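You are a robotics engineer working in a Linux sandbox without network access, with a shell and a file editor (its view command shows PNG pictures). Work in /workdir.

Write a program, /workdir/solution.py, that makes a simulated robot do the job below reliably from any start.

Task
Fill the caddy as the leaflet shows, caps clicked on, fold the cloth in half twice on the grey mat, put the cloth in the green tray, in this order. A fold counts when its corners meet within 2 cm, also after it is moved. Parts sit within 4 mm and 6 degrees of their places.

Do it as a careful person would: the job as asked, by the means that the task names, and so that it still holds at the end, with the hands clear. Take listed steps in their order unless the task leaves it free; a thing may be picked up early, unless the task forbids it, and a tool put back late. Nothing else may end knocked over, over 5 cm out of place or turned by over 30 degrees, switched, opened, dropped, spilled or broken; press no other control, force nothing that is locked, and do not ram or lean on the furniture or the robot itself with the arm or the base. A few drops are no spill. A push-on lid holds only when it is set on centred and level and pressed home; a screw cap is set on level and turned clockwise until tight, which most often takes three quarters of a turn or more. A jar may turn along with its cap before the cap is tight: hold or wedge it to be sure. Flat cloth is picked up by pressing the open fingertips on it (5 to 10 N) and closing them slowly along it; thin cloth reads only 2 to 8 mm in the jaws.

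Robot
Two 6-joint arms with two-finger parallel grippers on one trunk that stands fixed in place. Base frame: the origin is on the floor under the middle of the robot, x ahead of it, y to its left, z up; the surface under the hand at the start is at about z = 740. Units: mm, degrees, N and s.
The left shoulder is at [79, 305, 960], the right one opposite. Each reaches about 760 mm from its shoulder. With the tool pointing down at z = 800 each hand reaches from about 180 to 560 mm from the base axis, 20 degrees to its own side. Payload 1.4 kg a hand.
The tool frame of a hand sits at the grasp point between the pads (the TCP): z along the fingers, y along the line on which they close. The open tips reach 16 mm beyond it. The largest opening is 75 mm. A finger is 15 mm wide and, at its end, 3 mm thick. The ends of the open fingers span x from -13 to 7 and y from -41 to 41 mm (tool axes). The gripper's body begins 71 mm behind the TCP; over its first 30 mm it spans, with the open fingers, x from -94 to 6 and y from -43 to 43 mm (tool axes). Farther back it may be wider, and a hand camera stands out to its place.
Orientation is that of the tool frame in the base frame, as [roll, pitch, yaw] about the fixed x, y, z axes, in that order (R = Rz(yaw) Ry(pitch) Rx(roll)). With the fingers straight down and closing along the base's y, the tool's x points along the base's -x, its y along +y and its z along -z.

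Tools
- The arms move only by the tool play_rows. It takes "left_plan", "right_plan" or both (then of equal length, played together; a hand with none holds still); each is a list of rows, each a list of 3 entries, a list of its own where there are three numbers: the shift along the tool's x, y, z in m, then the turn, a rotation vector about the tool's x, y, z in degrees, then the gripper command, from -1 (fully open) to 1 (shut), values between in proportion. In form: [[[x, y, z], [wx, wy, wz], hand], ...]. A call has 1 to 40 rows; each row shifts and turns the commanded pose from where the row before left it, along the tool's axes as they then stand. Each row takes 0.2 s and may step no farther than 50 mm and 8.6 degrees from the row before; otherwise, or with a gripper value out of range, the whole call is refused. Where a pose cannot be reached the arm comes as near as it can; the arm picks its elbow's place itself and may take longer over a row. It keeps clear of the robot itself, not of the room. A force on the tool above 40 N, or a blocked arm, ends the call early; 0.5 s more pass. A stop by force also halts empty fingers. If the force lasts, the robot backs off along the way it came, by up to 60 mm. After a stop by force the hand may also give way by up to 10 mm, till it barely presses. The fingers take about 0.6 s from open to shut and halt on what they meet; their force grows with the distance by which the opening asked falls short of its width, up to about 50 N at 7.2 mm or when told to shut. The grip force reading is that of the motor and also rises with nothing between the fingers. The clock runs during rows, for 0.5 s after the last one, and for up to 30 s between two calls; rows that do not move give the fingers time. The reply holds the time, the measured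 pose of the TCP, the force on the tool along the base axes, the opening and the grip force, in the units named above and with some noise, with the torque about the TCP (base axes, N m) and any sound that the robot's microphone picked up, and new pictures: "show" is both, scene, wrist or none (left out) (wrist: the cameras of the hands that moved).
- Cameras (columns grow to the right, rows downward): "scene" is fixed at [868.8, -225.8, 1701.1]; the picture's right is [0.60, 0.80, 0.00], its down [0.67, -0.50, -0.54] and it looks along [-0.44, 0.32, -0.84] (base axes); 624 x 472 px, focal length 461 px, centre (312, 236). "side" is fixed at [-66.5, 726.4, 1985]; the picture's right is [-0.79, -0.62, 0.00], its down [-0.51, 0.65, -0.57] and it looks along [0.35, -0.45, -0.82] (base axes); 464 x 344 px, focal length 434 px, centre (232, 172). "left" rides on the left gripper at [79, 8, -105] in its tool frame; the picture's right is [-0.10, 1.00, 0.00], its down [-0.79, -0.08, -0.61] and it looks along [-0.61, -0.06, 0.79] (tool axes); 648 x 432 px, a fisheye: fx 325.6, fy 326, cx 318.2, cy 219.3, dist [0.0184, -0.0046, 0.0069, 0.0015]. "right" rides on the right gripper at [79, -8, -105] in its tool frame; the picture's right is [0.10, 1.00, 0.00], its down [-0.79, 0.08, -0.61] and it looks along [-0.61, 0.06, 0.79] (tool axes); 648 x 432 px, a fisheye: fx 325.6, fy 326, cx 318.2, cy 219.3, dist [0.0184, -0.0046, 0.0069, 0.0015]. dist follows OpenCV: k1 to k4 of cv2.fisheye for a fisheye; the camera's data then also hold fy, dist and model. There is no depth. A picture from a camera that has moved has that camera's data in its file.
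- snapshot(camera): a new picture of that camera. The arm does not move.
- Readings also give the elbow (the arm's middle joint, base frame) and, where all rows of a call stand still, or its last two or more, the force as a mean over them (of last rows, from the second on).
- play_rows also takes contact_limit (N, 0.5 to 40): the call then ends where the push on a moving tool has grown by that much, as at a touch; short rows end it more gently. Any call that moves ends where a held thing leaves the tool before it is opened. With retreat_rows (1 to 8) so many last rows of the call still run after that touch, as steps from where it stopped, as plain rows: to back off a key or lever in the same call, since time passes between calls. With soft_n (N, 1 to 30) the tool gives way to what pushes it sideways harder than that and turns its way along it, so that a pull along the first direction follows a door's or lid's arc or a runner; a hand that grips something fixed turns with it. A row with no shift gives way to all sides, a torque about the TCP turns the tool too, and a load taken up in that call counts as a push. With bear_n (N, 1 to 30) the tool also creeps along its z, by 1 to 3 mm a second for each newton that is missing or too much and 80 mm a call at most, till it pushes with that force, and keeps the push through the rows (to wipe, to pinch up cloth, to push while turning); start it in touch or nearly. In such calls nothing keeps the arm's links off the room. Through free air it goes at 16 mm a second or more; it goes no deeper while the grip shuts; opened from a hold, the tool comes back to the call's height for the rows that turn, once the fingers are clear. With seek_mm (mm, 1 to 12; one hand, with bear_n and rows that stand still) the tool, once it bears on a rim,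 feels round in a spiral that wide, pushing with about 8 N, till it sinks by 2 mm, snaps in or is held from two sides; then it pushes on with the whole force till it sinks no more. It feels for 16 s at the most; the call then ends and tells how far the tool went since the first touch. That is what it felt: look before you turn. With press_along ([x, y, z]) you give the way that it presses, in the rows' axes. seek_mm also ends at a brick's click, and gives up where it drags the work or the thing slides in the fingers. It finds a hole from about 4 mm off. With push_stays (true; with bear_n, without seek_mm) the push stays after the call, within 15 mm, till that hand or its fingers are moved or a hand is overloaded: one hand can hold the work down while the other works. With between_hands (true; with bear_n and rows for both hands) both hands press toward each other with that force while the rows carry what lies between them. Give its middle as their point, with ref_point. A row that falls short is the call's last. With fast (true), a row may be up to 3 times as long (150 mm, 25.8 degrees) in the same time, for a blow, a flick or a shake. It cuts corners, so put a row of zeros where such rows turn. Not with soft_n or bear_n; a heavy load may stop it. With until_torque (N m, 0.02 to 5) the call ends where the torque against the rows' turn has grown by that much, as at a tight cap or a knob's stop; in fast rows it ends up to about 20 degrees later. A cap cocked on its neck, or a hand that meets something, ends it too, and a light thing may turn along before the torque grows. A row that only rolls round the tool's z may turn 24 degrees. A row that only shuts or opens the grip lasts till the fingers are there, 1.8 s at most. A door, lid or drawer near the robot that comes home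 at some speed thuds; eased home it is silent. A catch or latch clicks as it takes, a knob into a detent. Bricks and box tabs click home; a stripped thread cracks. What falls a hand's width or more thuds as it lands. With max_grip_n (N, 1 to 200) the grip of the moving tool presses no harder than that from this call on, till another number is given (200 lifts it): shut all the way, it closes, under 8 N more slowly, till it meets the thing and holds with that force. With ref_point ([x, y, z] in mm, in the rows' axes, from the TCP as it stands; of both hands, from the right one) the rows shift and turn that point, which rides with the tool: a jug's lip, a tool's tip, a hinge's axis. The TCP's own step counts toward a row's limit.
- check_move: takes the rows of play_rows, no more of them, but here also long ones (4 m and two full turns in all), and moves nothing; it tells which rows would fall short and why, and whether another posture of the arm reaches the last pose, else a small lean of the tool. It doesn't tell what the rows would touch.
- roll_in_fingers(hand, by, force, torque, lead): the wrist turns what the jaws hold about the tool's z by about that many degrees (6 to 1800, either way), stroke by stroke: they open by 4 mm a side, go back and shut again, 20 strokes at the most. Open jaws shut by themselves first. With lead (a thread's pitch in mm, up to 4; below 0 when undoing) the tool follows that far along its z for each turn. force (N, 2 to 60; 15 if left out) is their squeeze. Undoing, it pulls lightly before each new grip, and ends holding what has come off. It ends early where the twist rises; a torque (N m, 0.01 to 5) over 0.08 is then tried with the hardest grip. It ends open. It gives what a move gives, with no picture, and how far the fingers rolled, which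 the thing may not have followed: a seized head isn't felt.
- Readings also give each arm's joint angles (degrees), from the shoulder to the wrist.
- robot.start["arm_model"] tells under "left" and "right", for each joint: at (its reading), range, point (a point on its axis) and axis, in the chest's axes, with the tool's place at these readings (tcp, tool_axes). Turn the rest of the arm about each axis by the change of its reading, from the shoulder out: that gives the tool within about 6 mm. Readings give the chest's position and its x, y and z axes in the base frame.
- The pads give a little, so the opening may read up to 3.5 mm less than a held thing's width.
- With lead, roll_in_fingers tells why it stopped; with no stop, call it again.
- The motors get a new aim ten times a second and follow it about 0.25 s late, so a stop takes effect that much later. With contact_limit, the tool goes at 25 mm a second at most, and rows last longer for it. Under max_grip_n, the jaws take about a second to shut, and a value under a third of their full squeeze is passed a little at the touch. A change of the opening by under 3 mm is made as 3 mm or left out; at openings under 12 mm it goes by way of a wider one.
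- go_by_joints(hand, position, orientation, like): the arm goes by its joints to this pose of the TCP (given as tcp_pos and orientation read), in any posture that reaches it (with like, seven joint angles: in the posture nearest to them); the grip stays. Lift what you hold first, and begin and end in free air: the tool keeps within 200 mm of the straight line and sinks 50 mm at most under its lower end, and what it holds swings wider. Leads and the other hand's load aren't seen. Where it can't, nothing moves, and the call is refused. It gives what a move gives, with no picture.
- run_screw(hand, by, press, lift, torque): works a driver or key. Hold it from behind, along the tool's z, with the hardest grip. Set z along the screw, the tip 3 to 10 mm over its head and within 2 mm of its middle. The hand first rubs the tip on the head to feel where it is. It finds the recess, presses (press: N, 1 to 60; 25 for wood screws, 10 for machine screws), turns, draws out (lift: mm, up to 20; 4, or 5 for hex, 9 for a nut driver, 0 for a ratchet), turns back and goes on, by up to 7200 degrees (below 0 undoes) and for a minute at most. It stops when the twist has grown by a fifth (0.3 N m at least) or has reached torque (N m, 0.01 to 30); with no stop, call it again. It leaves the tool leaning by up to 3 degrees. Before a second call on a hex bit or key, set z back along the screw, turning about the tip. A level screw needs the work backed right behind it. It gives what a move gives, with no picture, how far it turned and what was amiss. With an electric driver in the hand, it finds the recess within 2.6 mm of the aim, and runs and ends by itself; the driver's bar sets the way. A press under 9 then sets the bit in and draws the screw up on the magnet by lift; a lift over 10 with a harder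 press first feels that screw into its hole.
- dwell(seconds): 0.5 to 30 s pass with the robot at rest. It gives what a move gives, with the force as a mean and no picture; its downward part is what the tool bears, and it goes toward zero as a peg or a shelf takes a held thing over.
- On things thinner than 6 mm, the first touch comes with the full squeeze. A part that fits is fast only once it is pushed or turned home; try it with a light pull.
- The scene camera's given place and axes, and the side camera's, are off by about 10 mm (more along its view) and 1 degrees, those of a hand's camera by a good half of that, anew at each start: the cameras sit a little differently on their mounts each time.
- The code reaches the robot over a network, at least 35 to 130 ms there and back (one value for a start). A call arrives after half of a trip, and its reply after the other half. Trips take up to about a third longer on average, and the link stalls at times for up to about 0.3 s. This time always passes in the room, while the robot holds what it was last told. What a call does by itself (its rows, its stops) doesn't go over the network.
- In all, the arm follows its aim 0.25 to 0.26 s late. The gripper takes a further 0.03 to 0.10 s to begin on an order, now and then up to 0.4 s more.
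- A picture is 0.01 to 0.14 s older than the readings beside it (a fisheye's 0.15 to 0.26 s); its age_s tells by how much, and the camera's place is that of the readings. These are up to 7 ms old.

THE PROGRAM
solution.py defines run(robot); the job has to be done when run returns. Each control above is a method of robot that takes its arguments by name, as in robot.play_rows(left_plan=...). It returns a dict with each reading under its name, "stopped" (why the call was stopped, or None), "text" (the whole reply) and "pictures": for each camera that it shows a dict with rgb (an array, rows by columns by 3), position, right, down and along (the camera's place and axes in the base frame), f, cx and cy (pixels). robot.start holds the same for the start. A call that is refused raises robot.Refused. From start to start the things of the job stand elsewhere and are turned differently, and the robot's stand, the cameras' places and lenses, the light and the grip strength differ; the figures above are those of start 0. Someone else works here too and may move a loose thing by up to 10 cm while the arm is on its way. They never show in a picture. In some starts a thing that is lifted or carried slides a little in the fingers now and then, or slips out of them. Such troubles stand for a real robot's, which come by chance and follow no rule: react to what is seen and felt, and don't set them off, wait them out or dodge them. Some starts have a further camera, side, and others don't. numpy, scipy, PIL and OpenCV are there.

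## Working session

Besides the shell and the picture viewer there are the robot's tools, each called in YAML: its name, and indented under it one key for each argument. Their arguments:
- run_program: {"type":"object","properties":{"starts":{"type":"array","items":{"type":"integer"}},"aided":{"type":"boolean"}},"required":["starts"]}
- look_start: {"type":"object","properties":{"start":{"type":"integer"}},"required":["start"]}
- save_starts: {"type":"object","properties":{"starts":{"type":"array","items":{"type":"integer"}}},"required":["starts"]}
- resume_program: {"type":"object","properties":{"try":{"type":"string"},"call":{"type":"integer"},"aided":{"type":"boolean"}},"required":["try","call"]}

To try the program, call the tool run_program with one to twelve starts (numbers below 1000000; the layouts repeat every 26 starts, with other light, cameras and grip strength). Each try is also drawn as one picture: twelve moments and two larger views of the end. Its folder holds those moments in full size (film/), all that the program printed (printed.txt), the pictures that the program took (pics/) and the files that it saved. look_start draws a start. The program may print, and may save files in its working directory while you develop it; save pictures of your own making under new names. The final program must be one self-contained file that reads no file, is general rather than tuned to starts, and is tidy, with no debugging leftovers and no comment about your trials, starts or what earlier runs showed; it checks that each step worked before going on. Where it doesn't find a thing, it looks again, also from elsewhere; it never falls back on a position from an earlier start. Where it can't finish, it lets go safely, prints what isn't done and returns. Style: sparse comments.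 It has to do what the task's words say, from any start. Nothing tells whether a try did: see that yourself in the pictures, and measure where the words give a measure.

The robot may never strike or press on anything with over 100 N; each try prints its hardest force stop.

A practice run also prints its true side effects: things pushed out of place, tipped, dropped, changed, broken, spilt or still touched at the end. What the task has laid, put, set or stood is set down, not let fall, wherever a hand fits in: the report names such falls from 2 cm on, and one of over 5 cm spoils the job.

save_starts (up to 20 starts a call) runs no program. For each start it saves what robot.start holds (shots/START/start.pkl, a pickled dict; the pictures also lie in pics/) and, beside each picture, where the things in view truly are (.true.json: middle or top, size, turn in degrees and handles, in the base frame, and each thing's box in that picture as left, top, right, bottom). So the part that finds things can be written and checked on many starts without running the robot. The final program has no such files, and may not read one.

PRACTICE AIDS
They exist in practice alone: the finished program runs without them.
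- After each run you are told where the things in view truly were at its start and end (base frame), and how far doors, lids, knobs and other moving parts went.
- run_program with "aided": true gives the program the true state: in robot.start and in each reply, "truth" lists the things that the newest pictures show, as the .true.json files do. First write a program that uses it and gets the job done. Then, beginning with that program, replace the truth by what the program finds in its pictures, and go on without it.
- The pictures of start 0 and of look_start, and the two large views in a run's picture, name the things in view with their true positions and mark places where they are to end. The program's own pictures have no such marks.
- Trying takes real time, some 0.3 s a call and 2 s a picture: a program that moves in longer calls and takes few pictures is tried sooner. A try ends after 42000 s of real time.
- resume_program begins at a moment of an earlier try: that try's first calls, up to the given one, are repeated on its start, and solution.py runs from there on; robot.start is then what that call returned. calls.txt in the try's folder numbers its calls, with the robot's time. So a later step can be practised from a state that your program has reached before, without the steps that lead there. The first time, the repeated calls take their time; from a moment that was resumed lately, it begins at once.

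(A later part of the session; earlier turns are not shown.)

run_program:
  starts: [78,79,80,81,82,83,84,85,86,87,88,89]
  aided: true

```text
start 78: the program ran to its end; ended at 1230 s after 655 calls; force stops 0; side effects: none; picture: runs/166_start78/film.png
truly, at the start (base frame, mm): marker caddy middle [598.0, 318.0, 764.0], turned 62.0 degrees; black marker middle [373.0, 447.0, 755.0], turned -90.0 degrees; blue marker middle [373.0, 535.0, 755.0], turned -90.0 degrees; red marker middle [373.0, 405.0, 755.0], turned -90.0 degrees; green marker middle [373.0, 491.0, 755.0], turned -90.0 degrees; board eraser middle [590.0, 507.0, 755.0], turned 161.0 degrees; board spray bottle middle [312.0, 299.0, 798.0], turned 27.0 degrees; black marker cap middle [473.0, 379.0, 750.0], turned 96.0 degrees; blue marker cap middle [448.0, 322.0, 750.0], turned 25.0 degrees; red marker cap middle [458.0, 271.0, 750.0], turned -10.0 degrees; green marker cap middle [359.0, 366.0, 750.0], turned -173.0 degrees; cloth middle [445.0, 37.0, 744.0], its own corners [[273.0, 169.0, 741.0], [312.0, -134.0, 743.0], [617.0, -90.0, 743.0], [580.0, 196.0, 743.0]], 99% lying open; grey mat top [484.0, 45.0, 742.0], turned -90.0 degrees; tray top [589.0, -276.0, 744.0], turned -92.0 degrees
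truly, at the end (base frame, mm): marker caddy middle [598.0, 318.0, 764.0], turned 62.0 degrees; black marker middle [540.0, 274.0, 812.0], turned -34.0 degrees; blue marker middle [561.0, 314.0, 811.0], turned -40.0 degrees; red marker middle [582.0, 353.0, 811.0], turned -127.0 degrees; green marker middle [603.0, 391.0, 810.0], turned -127.0 degrees; board eraser middle [604.0, 283.0, 763.0], turned -118.0 degrees; board spray bottle middle [312.0, 299.0, 798.0], turned 27.0 degrees; black marker cap middle [540.0, 275.0, 866.0], turned -70.0 degrees; blue marker cap middle [561.0, 314.0, 865.0], turned 148.0 degrees; red marker cap middle [582.0, 353.0, 865.0], turned 88.0 degrees; green marker cap middle [603.0, 392.0, 865.0], turned 125.0 degrees; cloth middle [445.0, 37.0, 744.0], its own corners [[273.0, 169.0, 741.0], [312.0, -134.0, 743.0], [617.0, -90.0, 743.0], [580.0, 196.0, 743.0]], 99% lying open; grey mat top [484.0, 45.0, 742.0], turned -90.0 degrees; tray top [589.0, -276.0, 744.0], turned -92.0 degrees
STUCK the eraser is not in its place
calls 655 real 1522

start 79: the program ran to its end; ended at 1307 s after 652 calls; force stops 0; side effects: none; picture: runs/166_start79/film.png
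truly, at the start (base frame, mm): marker caddy middle [689.0, 77.0, 763.0], turned -174.0 degrees; black marker middle [473.0, 147.0, 755.0], turned -90.0 degrees; blue marker middle [473.0, 235.0, 755.0], turned -90.0 degrees; red marker middle [473.0, 105.0, 755.0], turned -90.0 degrees; green marker middle [473.0, 191.0, 755.0], turned -90.0 degrees; board eraser middle [657.0, 225.0, 755.0], turned -103.0 degrees; board spray bottle middle [375.0, -120.0, 798.0], turned -109.0 degrees; black marker cap middle [454.0, 25.0, 750.0], turned 161.0 degrees; blue marker cap middle [392.0, -14.0, 750.0], turned -91.0 degrees; red marker cap middle [631.0, -65.0, 752.0], turned -139.0 degrees; green marker cap middle [362.0, 231.0, 750.0], turned 118.0 degrees; cloth middle [613.0, -254.0, 744.0], its own corners [[433.0, -133.0, 743.0], [491.0, -433.0, 743.0], [792.0, -370.0, 741.0], [738.0, -86.0, 743.0]], 99% lying open; grey mat top [584.0, -255.0, 742.0], turned -90.0 degrees; tray top [654.0, -588.0, 744.0], turned -84.0 degrees
truly, at the end (base frame, mm): marker caddy middle [689.0, 77.0, 763.0], turned -174.0 degrees; black marker middle [759.0, 54.0, 810.0], turned -129.0 degrees; blue marker middle [714.0, 51.0, 810.0], turned -120.0 degrees; red marker middle [671.0, 45.0, 810.0], turned -68.0 degrees; green marker middle [628.0, 39.0, 810.0], turned -71.0 degrees; board eraser middle [713.0, 100.0, 761.0], turned -174.0 degrees; board spray bottle middle [626.0, 91.0, 804.0], turned -82.0 degrees; black marker cap middle [759.0, 54.0, 864.0], turned 112.0 degrees; blue marker cap middle [714.0, 51.0, 864.0], turned 137.0 degrees; red marker cap middle [671.0, 45.0, 864.0], turned 168.0 degrees; green marker cap middle [628.0, 39.0, 864.0], turned 114.0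 degrees; cloth middle [637.0, -600.0, 753.0], its own corners [[676.0, -695.0, 753.0], [670.0, -697.0, 745.0], [675.0, -691.0, 745.0], [679.0, -687.0, 753.0]], 25% lying open; grey mat top [584.0, -255.0, 742.0], turned -90.0 degrees; tray top [632.0, -589.0, 744.0], turned -103.0 degrees
calls 652 real 1849

start 80: the program ran to its end; ended at 1395 s after 699 calls; force stops 0; side effects: none; picture: runs/166_start80/film.png
truly, at the start (base frame, mm): marker caddy middle [621.0, 293.0, 763.0], turned 115.0 degrees; black marker middle [373.0, 397.0, 755.0], turned -90.0 degrees; blue marker middle [373.0, 485.0, 755.0], turned -90.0 degrees; red marker middle [373.0, 355.0, 755.0], turned -90.0 degrees; green marker middle [373.0, 441.0, 755.0], turned -90.0 degrees; board eraser middle [516.0, 470.0, 755.0], turned 110.0 degrees; board spray bottle middle [448.0, 219.0, 798.0], turned 57.0 degrees; black marker cap middle [411.0, 278.0, 750.0], turned 159.0 degrees; blue marker cap middle [315.0, 304.0, 750.0], turned 10.0 degrees; red marker cap middle [389.0, 217.0, 750.0], turned 65.0 degrees; green marker cap middle [287.0, 60.0, 751.0], turned -91.0 degrees; cloth middle [471.0, -35.0, 744.0], its own corners [[303.0, 101.0, 743.0], [333.0, -202.0, 743.0], [639.0, -167.0, 743.0], [611.0, 120.0, 743.0]], 99% lying open; grey mat top [484.0, -5.0, 742.0], turned -90.0 degrees; tray top [602.0, -321.0, 744.0], turned -103.0 degrees
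truly, at the end (base frame, mm): marker caddy middle [617.0, 293.0, 763.0], turned 136.0 degrees; black marker middle [643.0, 225.0, 810.0], turned -51.0 degrees; blue marker middle [612.0, 257.0, 810.0], turned -53.0 degrees; red marker middle [580.0, 287.0, 810.0], turned -138.0 degrees; green marker middle [548.0, 318.0, 810.0], turned -128.0 degrees; board eraser middle [649.0, 290.0, 761.0], turned 137.0 degrees; board spray bottle middle [587.0, 351.0, 804.0], turned -42.0 degrees; black marker cap middle [643.0, 225.0, 864.0], turned -134.0 degrees; blue marker cap middle [612.0, 257.0, 864.0], turned -134.0 degrees; red marker cap middle [580.0, 287.0, 864.0], turned 143.0 degrees; green marker cap middle [548.0, 318.0, 864.0], turned 110.0 degrees; cloth middle [608.0, -337.0, 751.0], its own corners [[660.0, -426.0, 745.0], [664.0, -416.0, 750.0], [664.0, -416.0, 745.0], [664.0, -415.0, 754.0]], 26% lying open; grey mat top [484.0, -5.0, 742.0], turned -90.0 degrees; tray top [596.0, -320.0, 744.0], turned -99.0 degrees
calls 699 real 1905

start 81: the program ran to its end; ended at 867 s after 395 calls; force stops 0; side effects: wb red cap on the floor; picture: runs/166_start81/film.png
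truly, at the start (base frame, mm): marker caddy middle [557.0, 248.0, 763.0], turned -171.0 degrees; black marker middle [373.0, 397.0, 755.0], turned -90.0 degrees; blue marker middle [373.0, 485.0, 755.0], turned -90.0 degrees; red marker middle [373.0, 355.0, 755.0], turned -90.0 degrees; green marker middle [373.0, 441.0, 755.0], turned -90.0 degrees; board eraser middle [669.0, 444.0, 755.0], turned 115.0 degrees; board spray bottle middle [512.0, 400.0, 798.0], turned -144.0 degrees; black marker cap middle [531.0, 483.0, 750.0], turned 92.0 degrees; blue marker cap middle [363.0, 272.0, 750.0], turned -70.0 degrees; red marker cap middle [464.0, 522.0, 750.0], turned -166.0 degrees; green marker cap middle [273.0, 469.0, 750.0], turned 80.0 degrees; cloth middle [473.0, -29.0, 744.0], its own corners [[293.0, 92.0, 743.0], [351.0, -208.0, 743.0], [652.0, -145.0, 743.0], [598.0, 139.0, 743.0]], 99% lying open; grey mat top [484.0, -5.0, 742.0], turned -90.0 degrees; tray top [680.0, -327.0, 744.0], turned -90.0 degrees
truly, at the end (base frame, mm): marker caddy middle [557.0, 248.0, 763.0], turned -171.0 degrees; black marker middle [628.0, 229.0, 810.0], turned -3.0 degrees; blue marker middle [583.0, 223.0, 810.0], turned -137.0 degrees; red marker middle [540.0, 215.0, 810.0], turned -85.0 degrees; green marker middle [496.0, 208.0, 810.0], turned -28.0 degrees; board eraser middle [669.0, 444.0, 755.0], turned 115.0 degrees; board spray bottle middle [512.0, 400.0, 798.0], turned -144.0 degrees; black marker cap middle [628.0, 229.0, 864.0], turned -85.0 degrees; blue marker cap middle [583.0, 223.0, 864.0], turned 118.0 degrees; red marker cap middle [563.0, 496.0, 10.0], turned -136.0 degrees; green marker cap middle [273.0, 469.0, 750.0], turned 80.0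 degrees; cloth middle [473.0, -29.0, 744.0], its own corners [[293.0, 92.0, 743.0], [351.0, -208.0, 743.0], [652.0, -145.0, 743.0], [598.0, 139.0, 743.0]], 99% lying open; grey mat top [484.0, -5.0, 742.0], turned -90.0 degrees; tray top [680.0, -327.0, 744.0], turned -90.0 degrees
STUCK the red cap is not in its place
calls 395 real 1096

start 82: the program ran to its end; ended at 1213 s after 603 calls; force stops 0; side effects: none; picture: runs/166_start82/film.png
truly, at the start (base frame, mm): marker caddy middle [601.0, 348.0, 763.0], turned 131.0 degrees; black marker middle [373.0, 447.0, 755.0], turned -90.0 degrees; blue marker middle [373.0, 535.0, 755.0], turned -90.0 degrees; red marker middle [373.0, 405.0, 755.0], turned -90.0 degrees; green marker middle [373.0, 491.0, 755.0], turned -90.0 degrees; board eraser middle [580.0, 525.0, 755.0], turned 60.0 degrees; board spray bottle middle [388.0, 284.0, 798.0], turned -156.0 degrees; black marker cap middle [320.0, 331.0, 750.0], turned -85.0 degrees; blue marker cap middle [431.0, 357.0, 750.0], turned -128.0 degrees; red marker cap middle [476.0, 251.0, 751.0], turned 85.0 degrees; green marker cap middle [487.0, 554.0, 750.0], turned 136.0 degrees; cloth middle [511.0, 55.0, 744.0], its own corners [[341.0, 189.0, 743.0], [376.0, -115.0, 743.0], [681.0, -74.0, 743.0], [648.0, 213.0, 743.0]], 99% lying open; grey mat top [484.0, 45.0, 742.0], turned -90.0 degrees; tray top [662.0, -274.0, 744.0], turned -88.0 degrees
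truly, at the end (base frame, mm): marker caddy middle [602.0, 348.0, 763.0], turned 131.0 degrees; black marker middle [622.0, 278.0, 810.0], turned -56.0 degrees; blue marker middle [593.0, 311.0, 810.0], turned -35.0 degrees; red marker middle [566.0, 345.0, 810.0], turned -131.0 degrees; green marker middle [535.0, 378.0, 810.0], turned -125.0 degrees; board eraser middle [635.0, 340.0, 761.0], turned -49.0 degrees; board spray bottle middle [579.0, 407.0, 804.0], turned -132.0 degrees; black marker cap middle [622.0, 278.0, 864.0], turned 171.0 degrees; blue marker cap middle [593.0, 311.0, 864.0], turned -120.0 degrees; red marker cap middle [566.0, 345.0, 864.0], turned -129.0 degrees; green marker cap middle [535.0, 378.0, 864.0], turned -143.0 degrees; cloth middle [652.0, -292.0, 748.0], its own corners [[723.0, -362.0, 748.0], [725.0, -365.0, 746.0], [723.0, -365.0, 745.0], [723.0, -362.0, 750.0]], 27% lying open; grey mat top [484.0, 45.0, 742.0], turned -90.0 degrees; tray top [644.0, -281.0, 744.0], turned -90.0 degrees
calls 603 real 1677

start 83: the program ran to its end; ended at 1272 s after 637 calls; force stops 0; side effects: none; picture: runs/166_start83/film.png
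truly, at the start (base frame, mm): marker caddy middle [531.0, 163.0, 764.0], turned -99.0 degrees; black marker middle [323.0, 297.0, 755.0], turned -90.0 degrees; blue marker middle [323.0, 385.0, 755.0], turned -90.0 degrees; red marker middle [323.0, 255.0, 755.0], turned -90.0 degrees; green marker middle [323.0, 341.0, 755.0], turned -90.0 degrees; board eraser middle [517.0, 336.0, 755.0], turned -20.0 degrees; board spray bottle middle [419.0, 202.0, 798.0], turned -156.0 degrees; black marker cap middle [343.0, 101.0, 751.0], turned 99.0 degrees; blue marker cap middle [231.0, 158.0, 750.0], turned -84.0 degrees; red marker cap middle [426.0, 338.0, 750.0], turned -93.0 degrees; green marker cap middle [353.0, 176.0, 750.0], turned -27.0 degrees; cloth middle [416.0, -91.0, 744.0], its own corners [[245.0, 42.0, 743.0], [282.0, -262.0, 743.0], [587.0, -219.0, 743.0], [552.0, 67.0, 746.0]], 99% lying open; grey mat top [434.0, -105.0, 742.0], turned -90.0 degrees; tray top [625.0, -400.0, 744.0], turned -85.0 degrees
truly, at the end (base frame, mm): marker caddy middle [531.0, 163.0, 764.0], turned -99.0 degrees; black marker middle [571.0, 224.0, 810.0], turned -115.0 degrees; blue marker middle [564.0, 181.0, 811.0], turned -136.0 degrees; red marker middle [556.0, 137.0, 811.0], turned -71.0 degrees; green marker middle [550.0, 93.0, 812.0], turned -60.0 degrees; board eraser middle [516.0, 194.0, 762.0], turned 81.0 degrees; board spray bottle middle [503.0, 107.0, 806.0], turned -173.0 degrees; black marker cap middle [571.0, 224.0, 864.0], turned 108.0 degrees; blue marker cap middle [564.0, 182.0, 865.0], turned 149.0 degrees; red marker cap middle [556.0, 138.0, 866.0], turned -166.0 degrees; green marker cap middle [551.0, 94.0, 866.0], turned -175.0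 degrees; cloth middle [620.0, -415.0, 750.0], its own corners [[690.0, -479.0, 748.0], [699.0, -483.0, 747.0], [700.0, -484.0, 745.0], [690.0, -477.0, 751.0]], 26% lying open; grey mat top [434.0, -105.0, 742.0], turned -90.0 degrees; tray top [617.0, -408.0, 744.0], turned -88.0 degrees
calls 637 real 1805

start 84: the program ran to its end; ended at 1396 s after 703 calls; force stops 0; side effects: none; picture: runs/166_start84/film.png
truly, at the start (base frame, mm): marker caddy middle [545.0, 317.0, 763.0], turned 88.0 degrees; black marker middle [323.0, 397.0, 755.0], turned -90.0 degrees; blue marker middle [323.0, 485.0, 755.0], turned -90.0 degrees; red marker middle [323.0, 355.0, 755.0], turned -90.0 degrees; green marker middle [323.0, 441.0, 755.0], turned -90.0 degrees; board eraser middle [494.0, 482.0, 755.0], turned 7.0 degrees; board spray bottle middle [415.0, 212.0, 798.0], turned 90.0 degrees; black marker cap middle [208.0, 421.0, 750.0], turned -66.0 degrees; blue marker cap middle [341.0, 232.0, 750.0], turned -174.0 degrees; red marker cap middle [415.0, 297.0, 750.0], turned -3.0 degrees; green marker cap middle [333.0, 305.0, 750.0], turned -129.0 degrees; cloth middle [410.0, 6.0, 744.0], its own corners [[239.0, 139.0, 743.0], [276.0, -165.0, 743.0], [581.0, -122.0, 743.0], [546.0, 165.0, 743.0]], 99% lying open; grey mat top [434.0, -5.0, 742.0], turned -90.0 degrees; tray top [505.0, -336.0, 744.0], turned -95.0 degrees
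truly, at the end (base frame, mm): marker caddy middle [541.0, 317.0, 763.0], turned 68.0 degrees; black marker middle [489.0, 267.0, 810.0], turned -134.0 degrees; blue marker middle [504.0, 309.0, 810.0], turned -129.0 degrees; red marker middle [522.0, 349.0, 810.0], turned -122.0 degrees; green marker middle [538.0, 389.0, 810.0], turned -103.0 degrees; board eraser middle [549.0, 283.0, 761.0], turned 68.0 degrees; board spray bottle middle [580.0, 365.0, 804.0], turned 60.0 degrees; black marker cap middle [489.0, 267.0, 864.0], turned 136.0 degrees; blue marker cap middle [504.0, 309.0, 864.0], turned -113.0 degrees; red marker cap middle [522.0, 349.0, 864.0], turned 158.0 degrees; green marker cap middle [538.0, 389.0, 864.0], turned 118.0 degrees; cloth middle [512.0, -323.0, 757.0], its own corners [[535.0, -389.0, 756.0], [569.0, -428.0, 757.0], [575.0, -425.0, 754.0], [541.0, -386.0, 756.0]], 27% lying open; grey mat top [434.0, -5.0, 742.0], turned -90.0 degrees; tray top [505.0, -336.0, 744.0], turned -95.0 degrees
calls 703 real 1971

start 85: the program ran to its end; ended at 1319 s after 695 calls; force stops 0; side effects: none; picture: runs/166_start85/film.png
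truly, at the start (base frame, mm): marker caddy middle [600.0, 240.0, 763.0], turned -34.0 degrees; black marker middle [373.0, 347.0, 755.0], turned -90.0 degrees; blue marker middle [373.0, 435.0, 755.0], turned -90.0 degrees; red marker middle [373.0, 305.0, 755.0], turned -90.0 degrees; green marker middle [373.0, 391.0, 755.0], turned -90.0 degrees; board eraser middle [492.0, 425.0, 755.0], turned 103.0 degrees; board spray bottle middle [419.0, 254.0, 798.0], turned -165.0 degrees; black marker cap middle [304.0, 213.0, 750.0], turned -160.0 degrees; blue marker cap middle [267.0, 444.0, 750.0], turned -97.0 degrees; red marker cap middle [596.0, 382.0, 750.0], turned 16.0 degrees; green marker cap middle [416.0, 181.0, 750.0], turned -50.0 degrees; cloth middle [500.0, -75.0, 744.0], its own corners [[331.0, 61.0, 743.0], [363.0, -243.0, 743.0], [669.0, -206.0, 743.0], [639.0, 81.0, 743.0]], 99% lying open; grey mat top [484.0, -55.0, 742.0], turned -90.0 degrees; tray top [533.0, -362.0, 744.0], turned -83.0 degrees
truly, at the end (base frame, mm): marker caddy middle [600.0, 240.0, 763.0], turned -34.0 degrees; black marker middle [561.0, 302.0, 810.0], turned -40.0 degrees; blue marker middle [599.0, 278.0, 810.0], turned -54.0 degrees; red marker middle [634.0, 253.0, 810.0], turned -39.0 degrees; green marker middle [670.0, 228.0, 810.0], turned -44.0 degrees; board eraser middle [565.0, 239.0, 761.0], turned -33.0 degrees; board spray bottle middle [639.0, 188.0, 804.0], turned 162.0 degrees; black marker cap middle [561.0, 302.0, 864.0], turned -130.0 degrees; blue marker cap middle [599.0, 278.0, 864.0], turned -106.0 degrees; red marker cap middle [634.0, 253.0, 864.0], turned -126.0 degrees; green marker cap middle [670.0, 228.0, 864.0], turned -145.0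 degrees; cloth middle [545.0, -366.0, 748.0], its own corners [[620.0, -439.0, 752.0], [615.0, -438.0, 750.0], [617.0, -439.0, 745.0], [612.0, -421.0, 762.0]], 27% lying open; grey mat top [484.0, -55.0, 742.0], turned -90.0 degrees; tray top [535.0, -368.0, 744.0], turned -86.0 degrees
calls 695 real 1802

start 86: the program ran to its end; ended at 1439 s after 702 calls; force stops 0; side effects: none; picture: runs/166_start86/film.png
truly, at the start (base frame, mm): marker caddy middle [509.0, 365.0, 763.0], turned -87.0 degrees; black marker middle [373.0, 447.0, 755.0], turned -90.0 degrees; blue marker middle [373.0, 535.0, 755.0], turned -90.0 degrees; red marker middle [373.0, 405.0, 755.0], turned -90.0 degrees; green marker middle [373.0, 491.0, 755.0], turned -90.0 degrees; board eraser middle [637.0, 502.0, 755.0], turned -116.0 degrees; board spray bottle middle [415.0, 343.0, 798.0], turned -106.0 degrees; black marker cap middle [613.0, 318.0, 750.0], turned 94.0 degrees; blue marker cap middle [420.0, 271.0, 750.0], turned -88.0 degrees; red marker cap middle [431.0, 579.0, 750.0], turned -26.0 degrees; green marker cap middle [342.0, 284.0, 750.0], turned -119.0 degrees; cloth middle [509.0, 49.0, 744.0], its own corners [[362.0, 208.0, 743.0], [348.0, -97.0, 743.0], [656.0, -105.0, 743.0], [670.0, 183.0, 743.0]], 98% lying open; grey mat top [484.0, 45.0, 742.0], turned -90.0 degrees; tray top [582.0, -289.0, 744.0], turned -89.0 degrees
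truly, at the end (base frame, mm): marker caddy middle [509.0, 365.0, 763.0], turned -87.0 degrees; black marker middle [535.0, 432.0, 810.0], turned -114.0 degrees; blue marker middle [538.0, 388.0, 810.0], turned -112.0 degrees; red marker middle [539.0, 344.0, 810.0], turned -24.0 degrees; green marker middle [543.0, 302.0, 810.0], turned -44.0 degrees; board eraser middle [488.0, 391.0, 761.0], turned -88.0 degrees; board spray bottle middle [491.0, 305.0, 804.0], turned -119.0 degrees; black marker cap middle [535.0, 432.0, 864.0], turned 143.0 degrees; blue marker cap middle [538.0, 388.0, 864.0], turned 173.0 degrees; red marker cap middle [539.0, 344.0, 864.0], turned -140.0 degrees; green marker cap middle [543.0, 302.0, 864.0], turned 144.0 degrees; cloth middle [571.0, -293.0, 749.0], its own corners [[638.0, -370.0, 754.0], [634.0, -369.0, 751.0], [633.0, -369.0, 745.0], [637.0, -371.0, 755.0]], 26% lying open; grey mat top [484.0, 45.0, 742.0], turned -90.0 degrees; tray top [566.0, -281.0, 744.0], turned -96.0 degrees
calls 702 real 1922

start 87: the program ran to its end; ended at 1632 s after 810 calls; force stops 0; side effects: none; picture: runs/166_start87/film.png
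truly, at the start (base frame, mm): marker caddy middle [582.0, 322.0, 763.0], turned 65.0 degrees; black marker middle [373.0, 397.0, 755.0], turned -90.0 degrees; blue marker middle [373.0, 485.0, 755.0], turned -90.0 degrees; red marker middle [373.0, 355.0, 755.0], turned -90.0 degrees; green marker middle [373.0, 441.0, 755.0], turned -90.0 degrees; board eraser middle [562.0, 470.0, 755.0], turned -5.0 degrees; board spray bottle middle [333.0, 272.0, 798.0], turned -104.0 degrees; black marker cap middle [276.0, 460.0, 750.0], turned 119.0 degrees; blue marker cap middle [436.0, 239.0, 750.0], turned 45.0 degrees; red marker cap middle [266.0, 327.0, 750.0], turned -142.0 degrees; green marker cap middle [263.0, 205.0, 750.0], turned -49.0 degrees; cloth middle [459.0, -14.0, 744.0], its own corners [[303.0, 136.0, 743.0], [307.0, -169.0, 743.0], [615.0, -159.0, 743.0], [611.0, 129.0, 743.0]], 100% lying open; grey mat top [484.0, -5.0, 742.0], turned -90.0 degrees; tray top [659.0, -333.0, 744.0], turned -99.0 degrees
truly, at the end (base frame, mm): marker caddy middle [582.0, 322.0, 763.0], turned 64.0 degrees; black marker middle [526.0, 276.0, 810.0], turned -144.0 degrees; blue marker middle [546.0, 315.0, 810.0], turned -128.0 degrees; red marker middle [566.0, 356.0, 810.0], turned -71.0 degrees; green marker middle [584.0, 394.0, 810.0], turned -107.0 degrees; board eraser middle [590.0, 290.0, 761.0], turned 64.0 degrees; board spray bottle middle [628.0, 367.0, 804.0], turned 9.0 degrees; black marker cap middle [526.0, 276.0, 864.0], turned 135.0 degrees; blue marker cap middle [546.0, 315.0, 864.0], turned 159.0 degrees; red marker cap middle [566.0, 356.0, 864.0], turned -163.0 degrees; green marker cap middle [584.0, 394.0, 864.0], turned 153.0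 degrees; cloth middle [657.0, -337.0, 749.0], its own corners [[715.0, -429.0, 750.0], [714.0, -420.0, 747.0], [717.0, -413.0, 746.0], [718.0, -415.0, 749.0]], 27% lying open; grey mat top [484.0, -5.0, 742.0], turned -90.0 degrees; tray top [646.0, -327.0, 744.0], turned -99.0 degrees
calls 810 real 2173

start 88: the program did not end by itself; ended at 142 s after 76 calls; force stops 0; side effects: none; picture: runs/166_start88/film.png
truly, at the start (base frame, mm): marker caddy middle [579.0, 254.0, 763.0], turned -179.0 degrees; black marker middle [373.0, 397.0, 755.0], turned -90.0 degrees; blue marker middle [373.0, 485.0, 755.0], turned -90.0 degrees; red marker middle [373.0, 355.0, 755.0], turned -90.0 degrees; green marker middle [373.0, 441.0, 755.0], turned -90.0 degrees; board eraser middle [529.0, 449.0, 755.0], turned -17.0 degrees; board spray bottle middle [423.0, 208.0, 798.0], turned -63.0 degrees; black marker cap middle [666.0, 360.0, 750.0], turned -51.0 degrees; blue marker cap middle [280.0, 279.0, 750.0], turned -36.0 degrees; red marker cap middle [370.0, 283.0, 750.0], turned -145.0 degrees; green marker cap middle [334.0, 205.0, 750.0], turned -9.0 degrees; cloth middle [518.0, -1.0, 744.0], its own corners [[345.0, 129.0, 743.0], [386.0, -174.0, 743.0], [691.0, -126.0, 741.0], [652.0, 160.0, 743.0]], 99% lying open; grey mat top [484.0, -5.0, 742.0], turned -90.0 degrees; tray top [676.0, -319.0, 744.0], turned -76.0 degrees
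truly, at the end (base frame, mm): marker caddy middle [579.0, 254.0, 763.0], turned -179.0 degrees; black marker middle [373.0, 397.0, 755.0], turned -90.0 degrees; blue marker middle [373.0, 485.0, 755.0], turned -90.0 degrees; red marker middle [373.0, 355.0, 755.0], turned -90.0 degrees; green marker middle [373.0, 441.0, 755.0], turned -90.0 degrees; board eraser middle [529.0, 449.0, 755.0], turned -17.0 degrees; board spray bottle middle [423.0, 208.0, 798.0], turned -63.0 degrees; black marker cap middle [666.0, 360.0, 750.0], turned -51.0 degrees; blue marker cap middle [280.0, 279.0, 750.0], turned -36.0 degrees; red marker cap middle [370.0, 283.0, 750.0], turned -145.0 degrees; green marker cap middle [334.0, 205.0, 750.0], turned -9.0 degrees; cloth middle [518.0, -1.0, 744.0], its own corners [[345.0, 129.0, 743.0], [386.0, -174.0, 743.0], [691.0, -126.0, 741.0], [652.0, 160.0, 743.0]], 99% lying open; grey mat top [484.0, -5.0, 742.0], turned -90.0 degrees; tray top [676.0, -319.0, 744.0], turned -76.0 degrees; blue charging module middle [559.0, -490.0, 762.0], turned -87.0 degrees; green tray middle [676.0, -319.0, 755.0], turned -76.0 degrees

start 89: the program ran to its end; ended at 1491 s after 740 calls; force stops 0; side effects: none; picture: runs/166_start89/film.png
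truly, at the start (base frame, mm): marker caddy middle [539.0, 300.0, 763.0], turned -90.0 degrees; black marker middle [373.0, 397.0, 755.0], turned -90.0 degrees; blue marker middle [373.0, 485.0, 755.0], turned -90.0 degrees; red marker middle [373.0, 355.0, 755.0], turned -90.0 degrees; green marker middle [373.0, 441.0, 755.0], turned -90.0 degrees; board eraser middle [629.0, 298.0, 755.0], turned -92.0 degrees; board spray bottle middle [408.0, 210.0, 798.0], turned -75.0 degrees; black marker cap middle [654.0, 428.0, 750.0], turned -149.0 degrees; blue marker cap middle [272.0, 336.0, 750.0], turned 53.0 degrees; red marker cap middle [321.0, 265.0, 750.0], turned 180.0 degrees; green marker cap middle [325.0, 205.0, 750.0], turned -41.0 degrees; cloth middle [458.0, 2.0, 744.0], its own corners [[303.0, 154.0, 743.0], [305.0, -152.0, 743.0], [613.0, -145.0, 743.0], [612.0, 144.0, 743.0]], 100% lying open; grey mat top [484.0, -5.0, 742.0], turned -90.0 degrees; tray top [663.0, -322.0, 744.0], turned -97.0 degrees
truly, at the end (base frame, mm): marker caddy middle [507.0, 302.0, 763.0], turned -90.0 degrees; black marker middle [536.0, 368.0, 810.0], turned -63.0 degrees; blue marker middle [537.0, 323.0, 810.0], turned -70.0 degrees; red marker middle [537.0, 280.0, 810.0], turned -110.0 degrees; green marker middle [536.0, 235.0, 810.0], turned -46.0 degrees; board eraser middle [486.0, 331.0, 761.0], turned 89.0 degrees; board spray bottle middle [487.0, 242.0, 804.0], turned -160.0 degrees; black marker cap middle [536.0, 368.0, 864.0], turned 124.0 degrees; blue marker cap middle [537.0, 323.0, 864.0], turned 170.0 degrees; red marker cap middle [537.0, 280.0, 864.0], turned 162.0 degrees; green marker cap middle [536.0, 235.0, 864.0], turned -150.0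 degrees; cloth middle [656.0, -330.0, 748.0], its own corners [[721.0, -407.0, 750.0], [720.0, -411.0, 749.0], [719.0, -409.0, 745.0], [722.0, -407.0, 752.0]], 26% lying open; grey mat top [484.0, -5.0, 742.0], turned -90.0 degrees; tray top [648.0, -319.0, 744.0], turned -96.0 degrees
calls 740 real 1992
```

```bash
cd /workdir; python3 cad.py 166; ./uv.sh 166 FOLD_AGAIN freed STOW; ./sm.sh 166 100 6 | grep -v "tray\|snap at"
```

```text
78  -0.1,0.6/1 1.1,0.8/1 1.4,0.6/1 0.8,-0.1/1 -1.1,-1.7/1 -
79  -1.2,0.2/0 -0.1,-1.5/0 -0.8,-0.1/0 -1.4,1.4/0 0.7,-0.4/0 0.2,-0.5/0
80  0.1,0.9/0 0.6,-0.6/0 0.4,0.0/0 1.0,-0.1/0 1.9,-0.1/0 0.9,-0.9/0
81  -1.2,-0.1/0 0.2,-1.2/0 -0.0,-0.1/0 0.5,-0.0/0 - -
82  0.0,0.8/0 -0.0,1.1/0 -0.6,-0.9/0 0.6,0.9/0 -0.7,0.3/0 -1.4,-1.3/0
83  -0.5,-0.0/1 -0.9,-0.2/1 -0.2,-1.2/1 0.2,-0.3/1 -1.3,0.3/1 -1.3,1.1/1
84  0.2,-0.5/0 0.7,1.3/0 0.6,-0.4/0 -0.4,-0.2/0 -1.5,-0.2/0 -1.9,1.8/0
85  -1.0,-0.4/0 -0.1,0.9/0 -1.1,-0.2/0 -1.3,-0.8/0 -1.5,-0.4/0 0.4,-1.3/0
86  0.5,-0.5/0 0.5,0.2/0 0.5,-1.1/0 -1.3,0.7/0 -0.1,0.4/0 -2.0,-1.1/0
87  0.1,0.2/0 -0.1,-0.7/0 1.5,-0.7/0 -0.4,-0.2/0 1.7,-1.2/0 -0.4,-1.6/0
88  - - - - - -
89  0.0,-1.0/0 1.0,0.0/0 0.0,0.0/0 1.0,-1.0/0 -2.0,-1.0/0 -1.0,0.0/0
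78: STUCK the eraser is not in its place fill pl
79: F1 -1,-7|-5,-2 F2 8,-3,2|6,-1,1|1,1,8 S10/9 freed 8,1,12|4,-4,0|1,5,11 S14/9 STOW 4,0,8|5,-6,0|-4,5,8 S16/13
80: F1 -13,-7|-11,5 F2 0,-11,4|-2,4,5|-4,1,6 S15/15 freed 4,-5,1|-1,-1,8|-1,0,16 S17/7 STOW 5,-9,0|0,0,5|-1,1,9 S15/12
81: STUCK the red cap is not in its place fill p
82: F1 -8,-8|-11,-1 F2 -5,1,6|-4,-1,5|-6,-2,8 S10/7 freed -4,2,5|-1,1,4|-4,1,8 S9/4 STOW -3,1,3|1,1,1|-3,1,5 S6/4
83: F1 -9,-9|-10,3 F2 -6,3,5|-5,9,5|-6,3,7 S12/10 freed -8,-3,4|-1,1,2|-11,-1,6 S13/11 STOW -10,-4,3|-1,0,2|-12,-4,6 S14/12
84: F1 -12,-10|-15,0 F2 -11,0,5|-4,-7,7|-7,4,7 S12/12 freed -53,-9,2|-1,-7,3|-52,-4,2 S54/54 STOW -53,-9,2|-1,-7,3|-52,-4,2 S54/54
85: F1 -7,-8|-12,1 F2 -1,2,4|-4,-4,4|-5,6,15 S17/11 freed 1,1,9|-4,0,4|-16,13,20 S28/20 STOW 2,2,7|-2,-1,5|-18,6,17 S25/20
86: F1 -8,-9|-11,1 F2 -1,6,5|-3,-1,4|-3,3,9 S10/8 freed 4,4,9|1,1,6|4,2,10 S11/5 STOW 4,4,9|1,1,6|4,2,10 S11/5
87: F1 -10,-10|-12,4 F2 6,-4,1|-2,8,4|-7,3,22 S26/15 freed 9,-8,8|2,-5,0|-4,4,10 S17/17 STOW 11,-12,4|3,-7,1|2,-1,3 S17/16
88:
89: F1 -7,-7|-9,4 F2 -4,-1,5|-2,-1,4|-4,4,9 S11/6 freed 0,1,14|1,-1,13|1,3,15 S15/4 STOW 0,3,5|2,-1,4|1,4,7 S8/4
== runs/166_start78
   JUMP 81 black marker cap [473. 379. 750.] [540. 440. 750.]
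   STUCK the black marker does not go in 234
   STUCK the black marker does not go in 318
black marker 2 327
black marker 3 359
black cap 2 492
== runs/166_start79
black cap 2 243
eraser 2 384
== runs/166_start80
stand ['eraser'] 100 [18.4 25.6 25.6 22.1 22.1]
BRING caddy 80
stand ['eraser'] 100 [18.4 25.6 25.6 22.1 22.1]
   JUMP 273 blue marker cap [315. 304. 750.] [278. 265. 750.]
   STUCK the blue cap has moved 274
blue cap 2 307
== runs/166_start81
   JUMP 193 black marker cap [531. 483. 750.] [461. 488. 750.]
   JUMP 194 black marker cap [461. 488. 750.] [438. 492. 750.]
   STUCK the red cap was not found 321
   STUCK the red cap was not found 392
STUCK the red cap is not in its place fill place
== runs/166_start82
   JUMP 335 board eraser [580. 525. 755.] [629. 509. 755.]
   JUMP 336 board eraser [629. 509. 755.] [639. 506. 755.]
eraser 2 380
== runs/166_start83
== runs/166_start84
stand ['eraser'] 100 [19.9 31.6 22.8 21.6 21.9 24.3 24.7 23.7 33.3]
BRING caddy 80
stand ['eraser'] 100 [19.9 31.6 22.8 21.6 21.9 24.3 24.7 23.7 33.3]
red cap 2 298
black cap 2 385
== runs/166_start85
   JUMP 81 board eraser [492. 425. 755.] [482. 396. 755.]
red cap 2 321
== runs/166_start86
BRING black cap 80
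   STUCK the black cap does not go in 254
   STUCK the black cap does not go in 300
black cap 2 309
black cap 3 347
eraser 2 500
== runs/166_start87
red cap 2 282
   STUCK the bottle does not go in 396
   JUMP 470 board spray bottle [629. 355. 812.] [631. 368. 811.]
   STUCK a straight move is out of reach 474
bottle 2 474
   STUCK stopped in row 4 (left hand): the held thing left the tool; the commanded pose is now the m
== runs/166_start88
== runs/166_start89
stand ['eraser'] 100 [32.6 23.1 18.9 22.3 34.9 32.1 24.2]
BRING caddy 81
stand ['eraser'] 100 [32.6 23.1 18.9 22.3 34.9 32.1 24.2]
   JUMP 92 marker caddy [533. 301. 778.] [503. 301. 778.]
red cap 2 359
   STUCK stopped in row 10 (left hand): the held thing left the tool; the commanded pose is now the 
```

```bash
cd /workdir && ls runs/166_start88 | head -30 && tail -25 runs/166_start88/out.txt | cut -c1-250; tail -5 runs/166_start88/calls.txt | cut -c1-200; tail -20 runs/166_start88/printed.txt | cut -c1-250; wc -l src/*.py
```

```text
calls.txt
film
film.png
log.pkl
out.txt
pics
printed.txt
solution.py
states.pkl
text.txt
VARIANT {}
72 134.4 s play_rows
73 138.2 s play_rows
74 139.0 s play_rows
75 141.4 s play_rows
76 142.2 s play_rows
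   110 src/a_kin.py
   109 src/b_shapes.py
   148 src/c_arm.py
   184 src/d_view.py
   156 src/e_calib.py
   238 src/f_things.py
   146 src/g_motion.py
   105 src/h_survey.py
   196 src/i_plan.py
   334 src/j_hands.py
   158 src/k_caddy.py
   233 src/l_pinch.py
   393 src/m_cloth.py
    39 src/n_run.py
  2549 total
```

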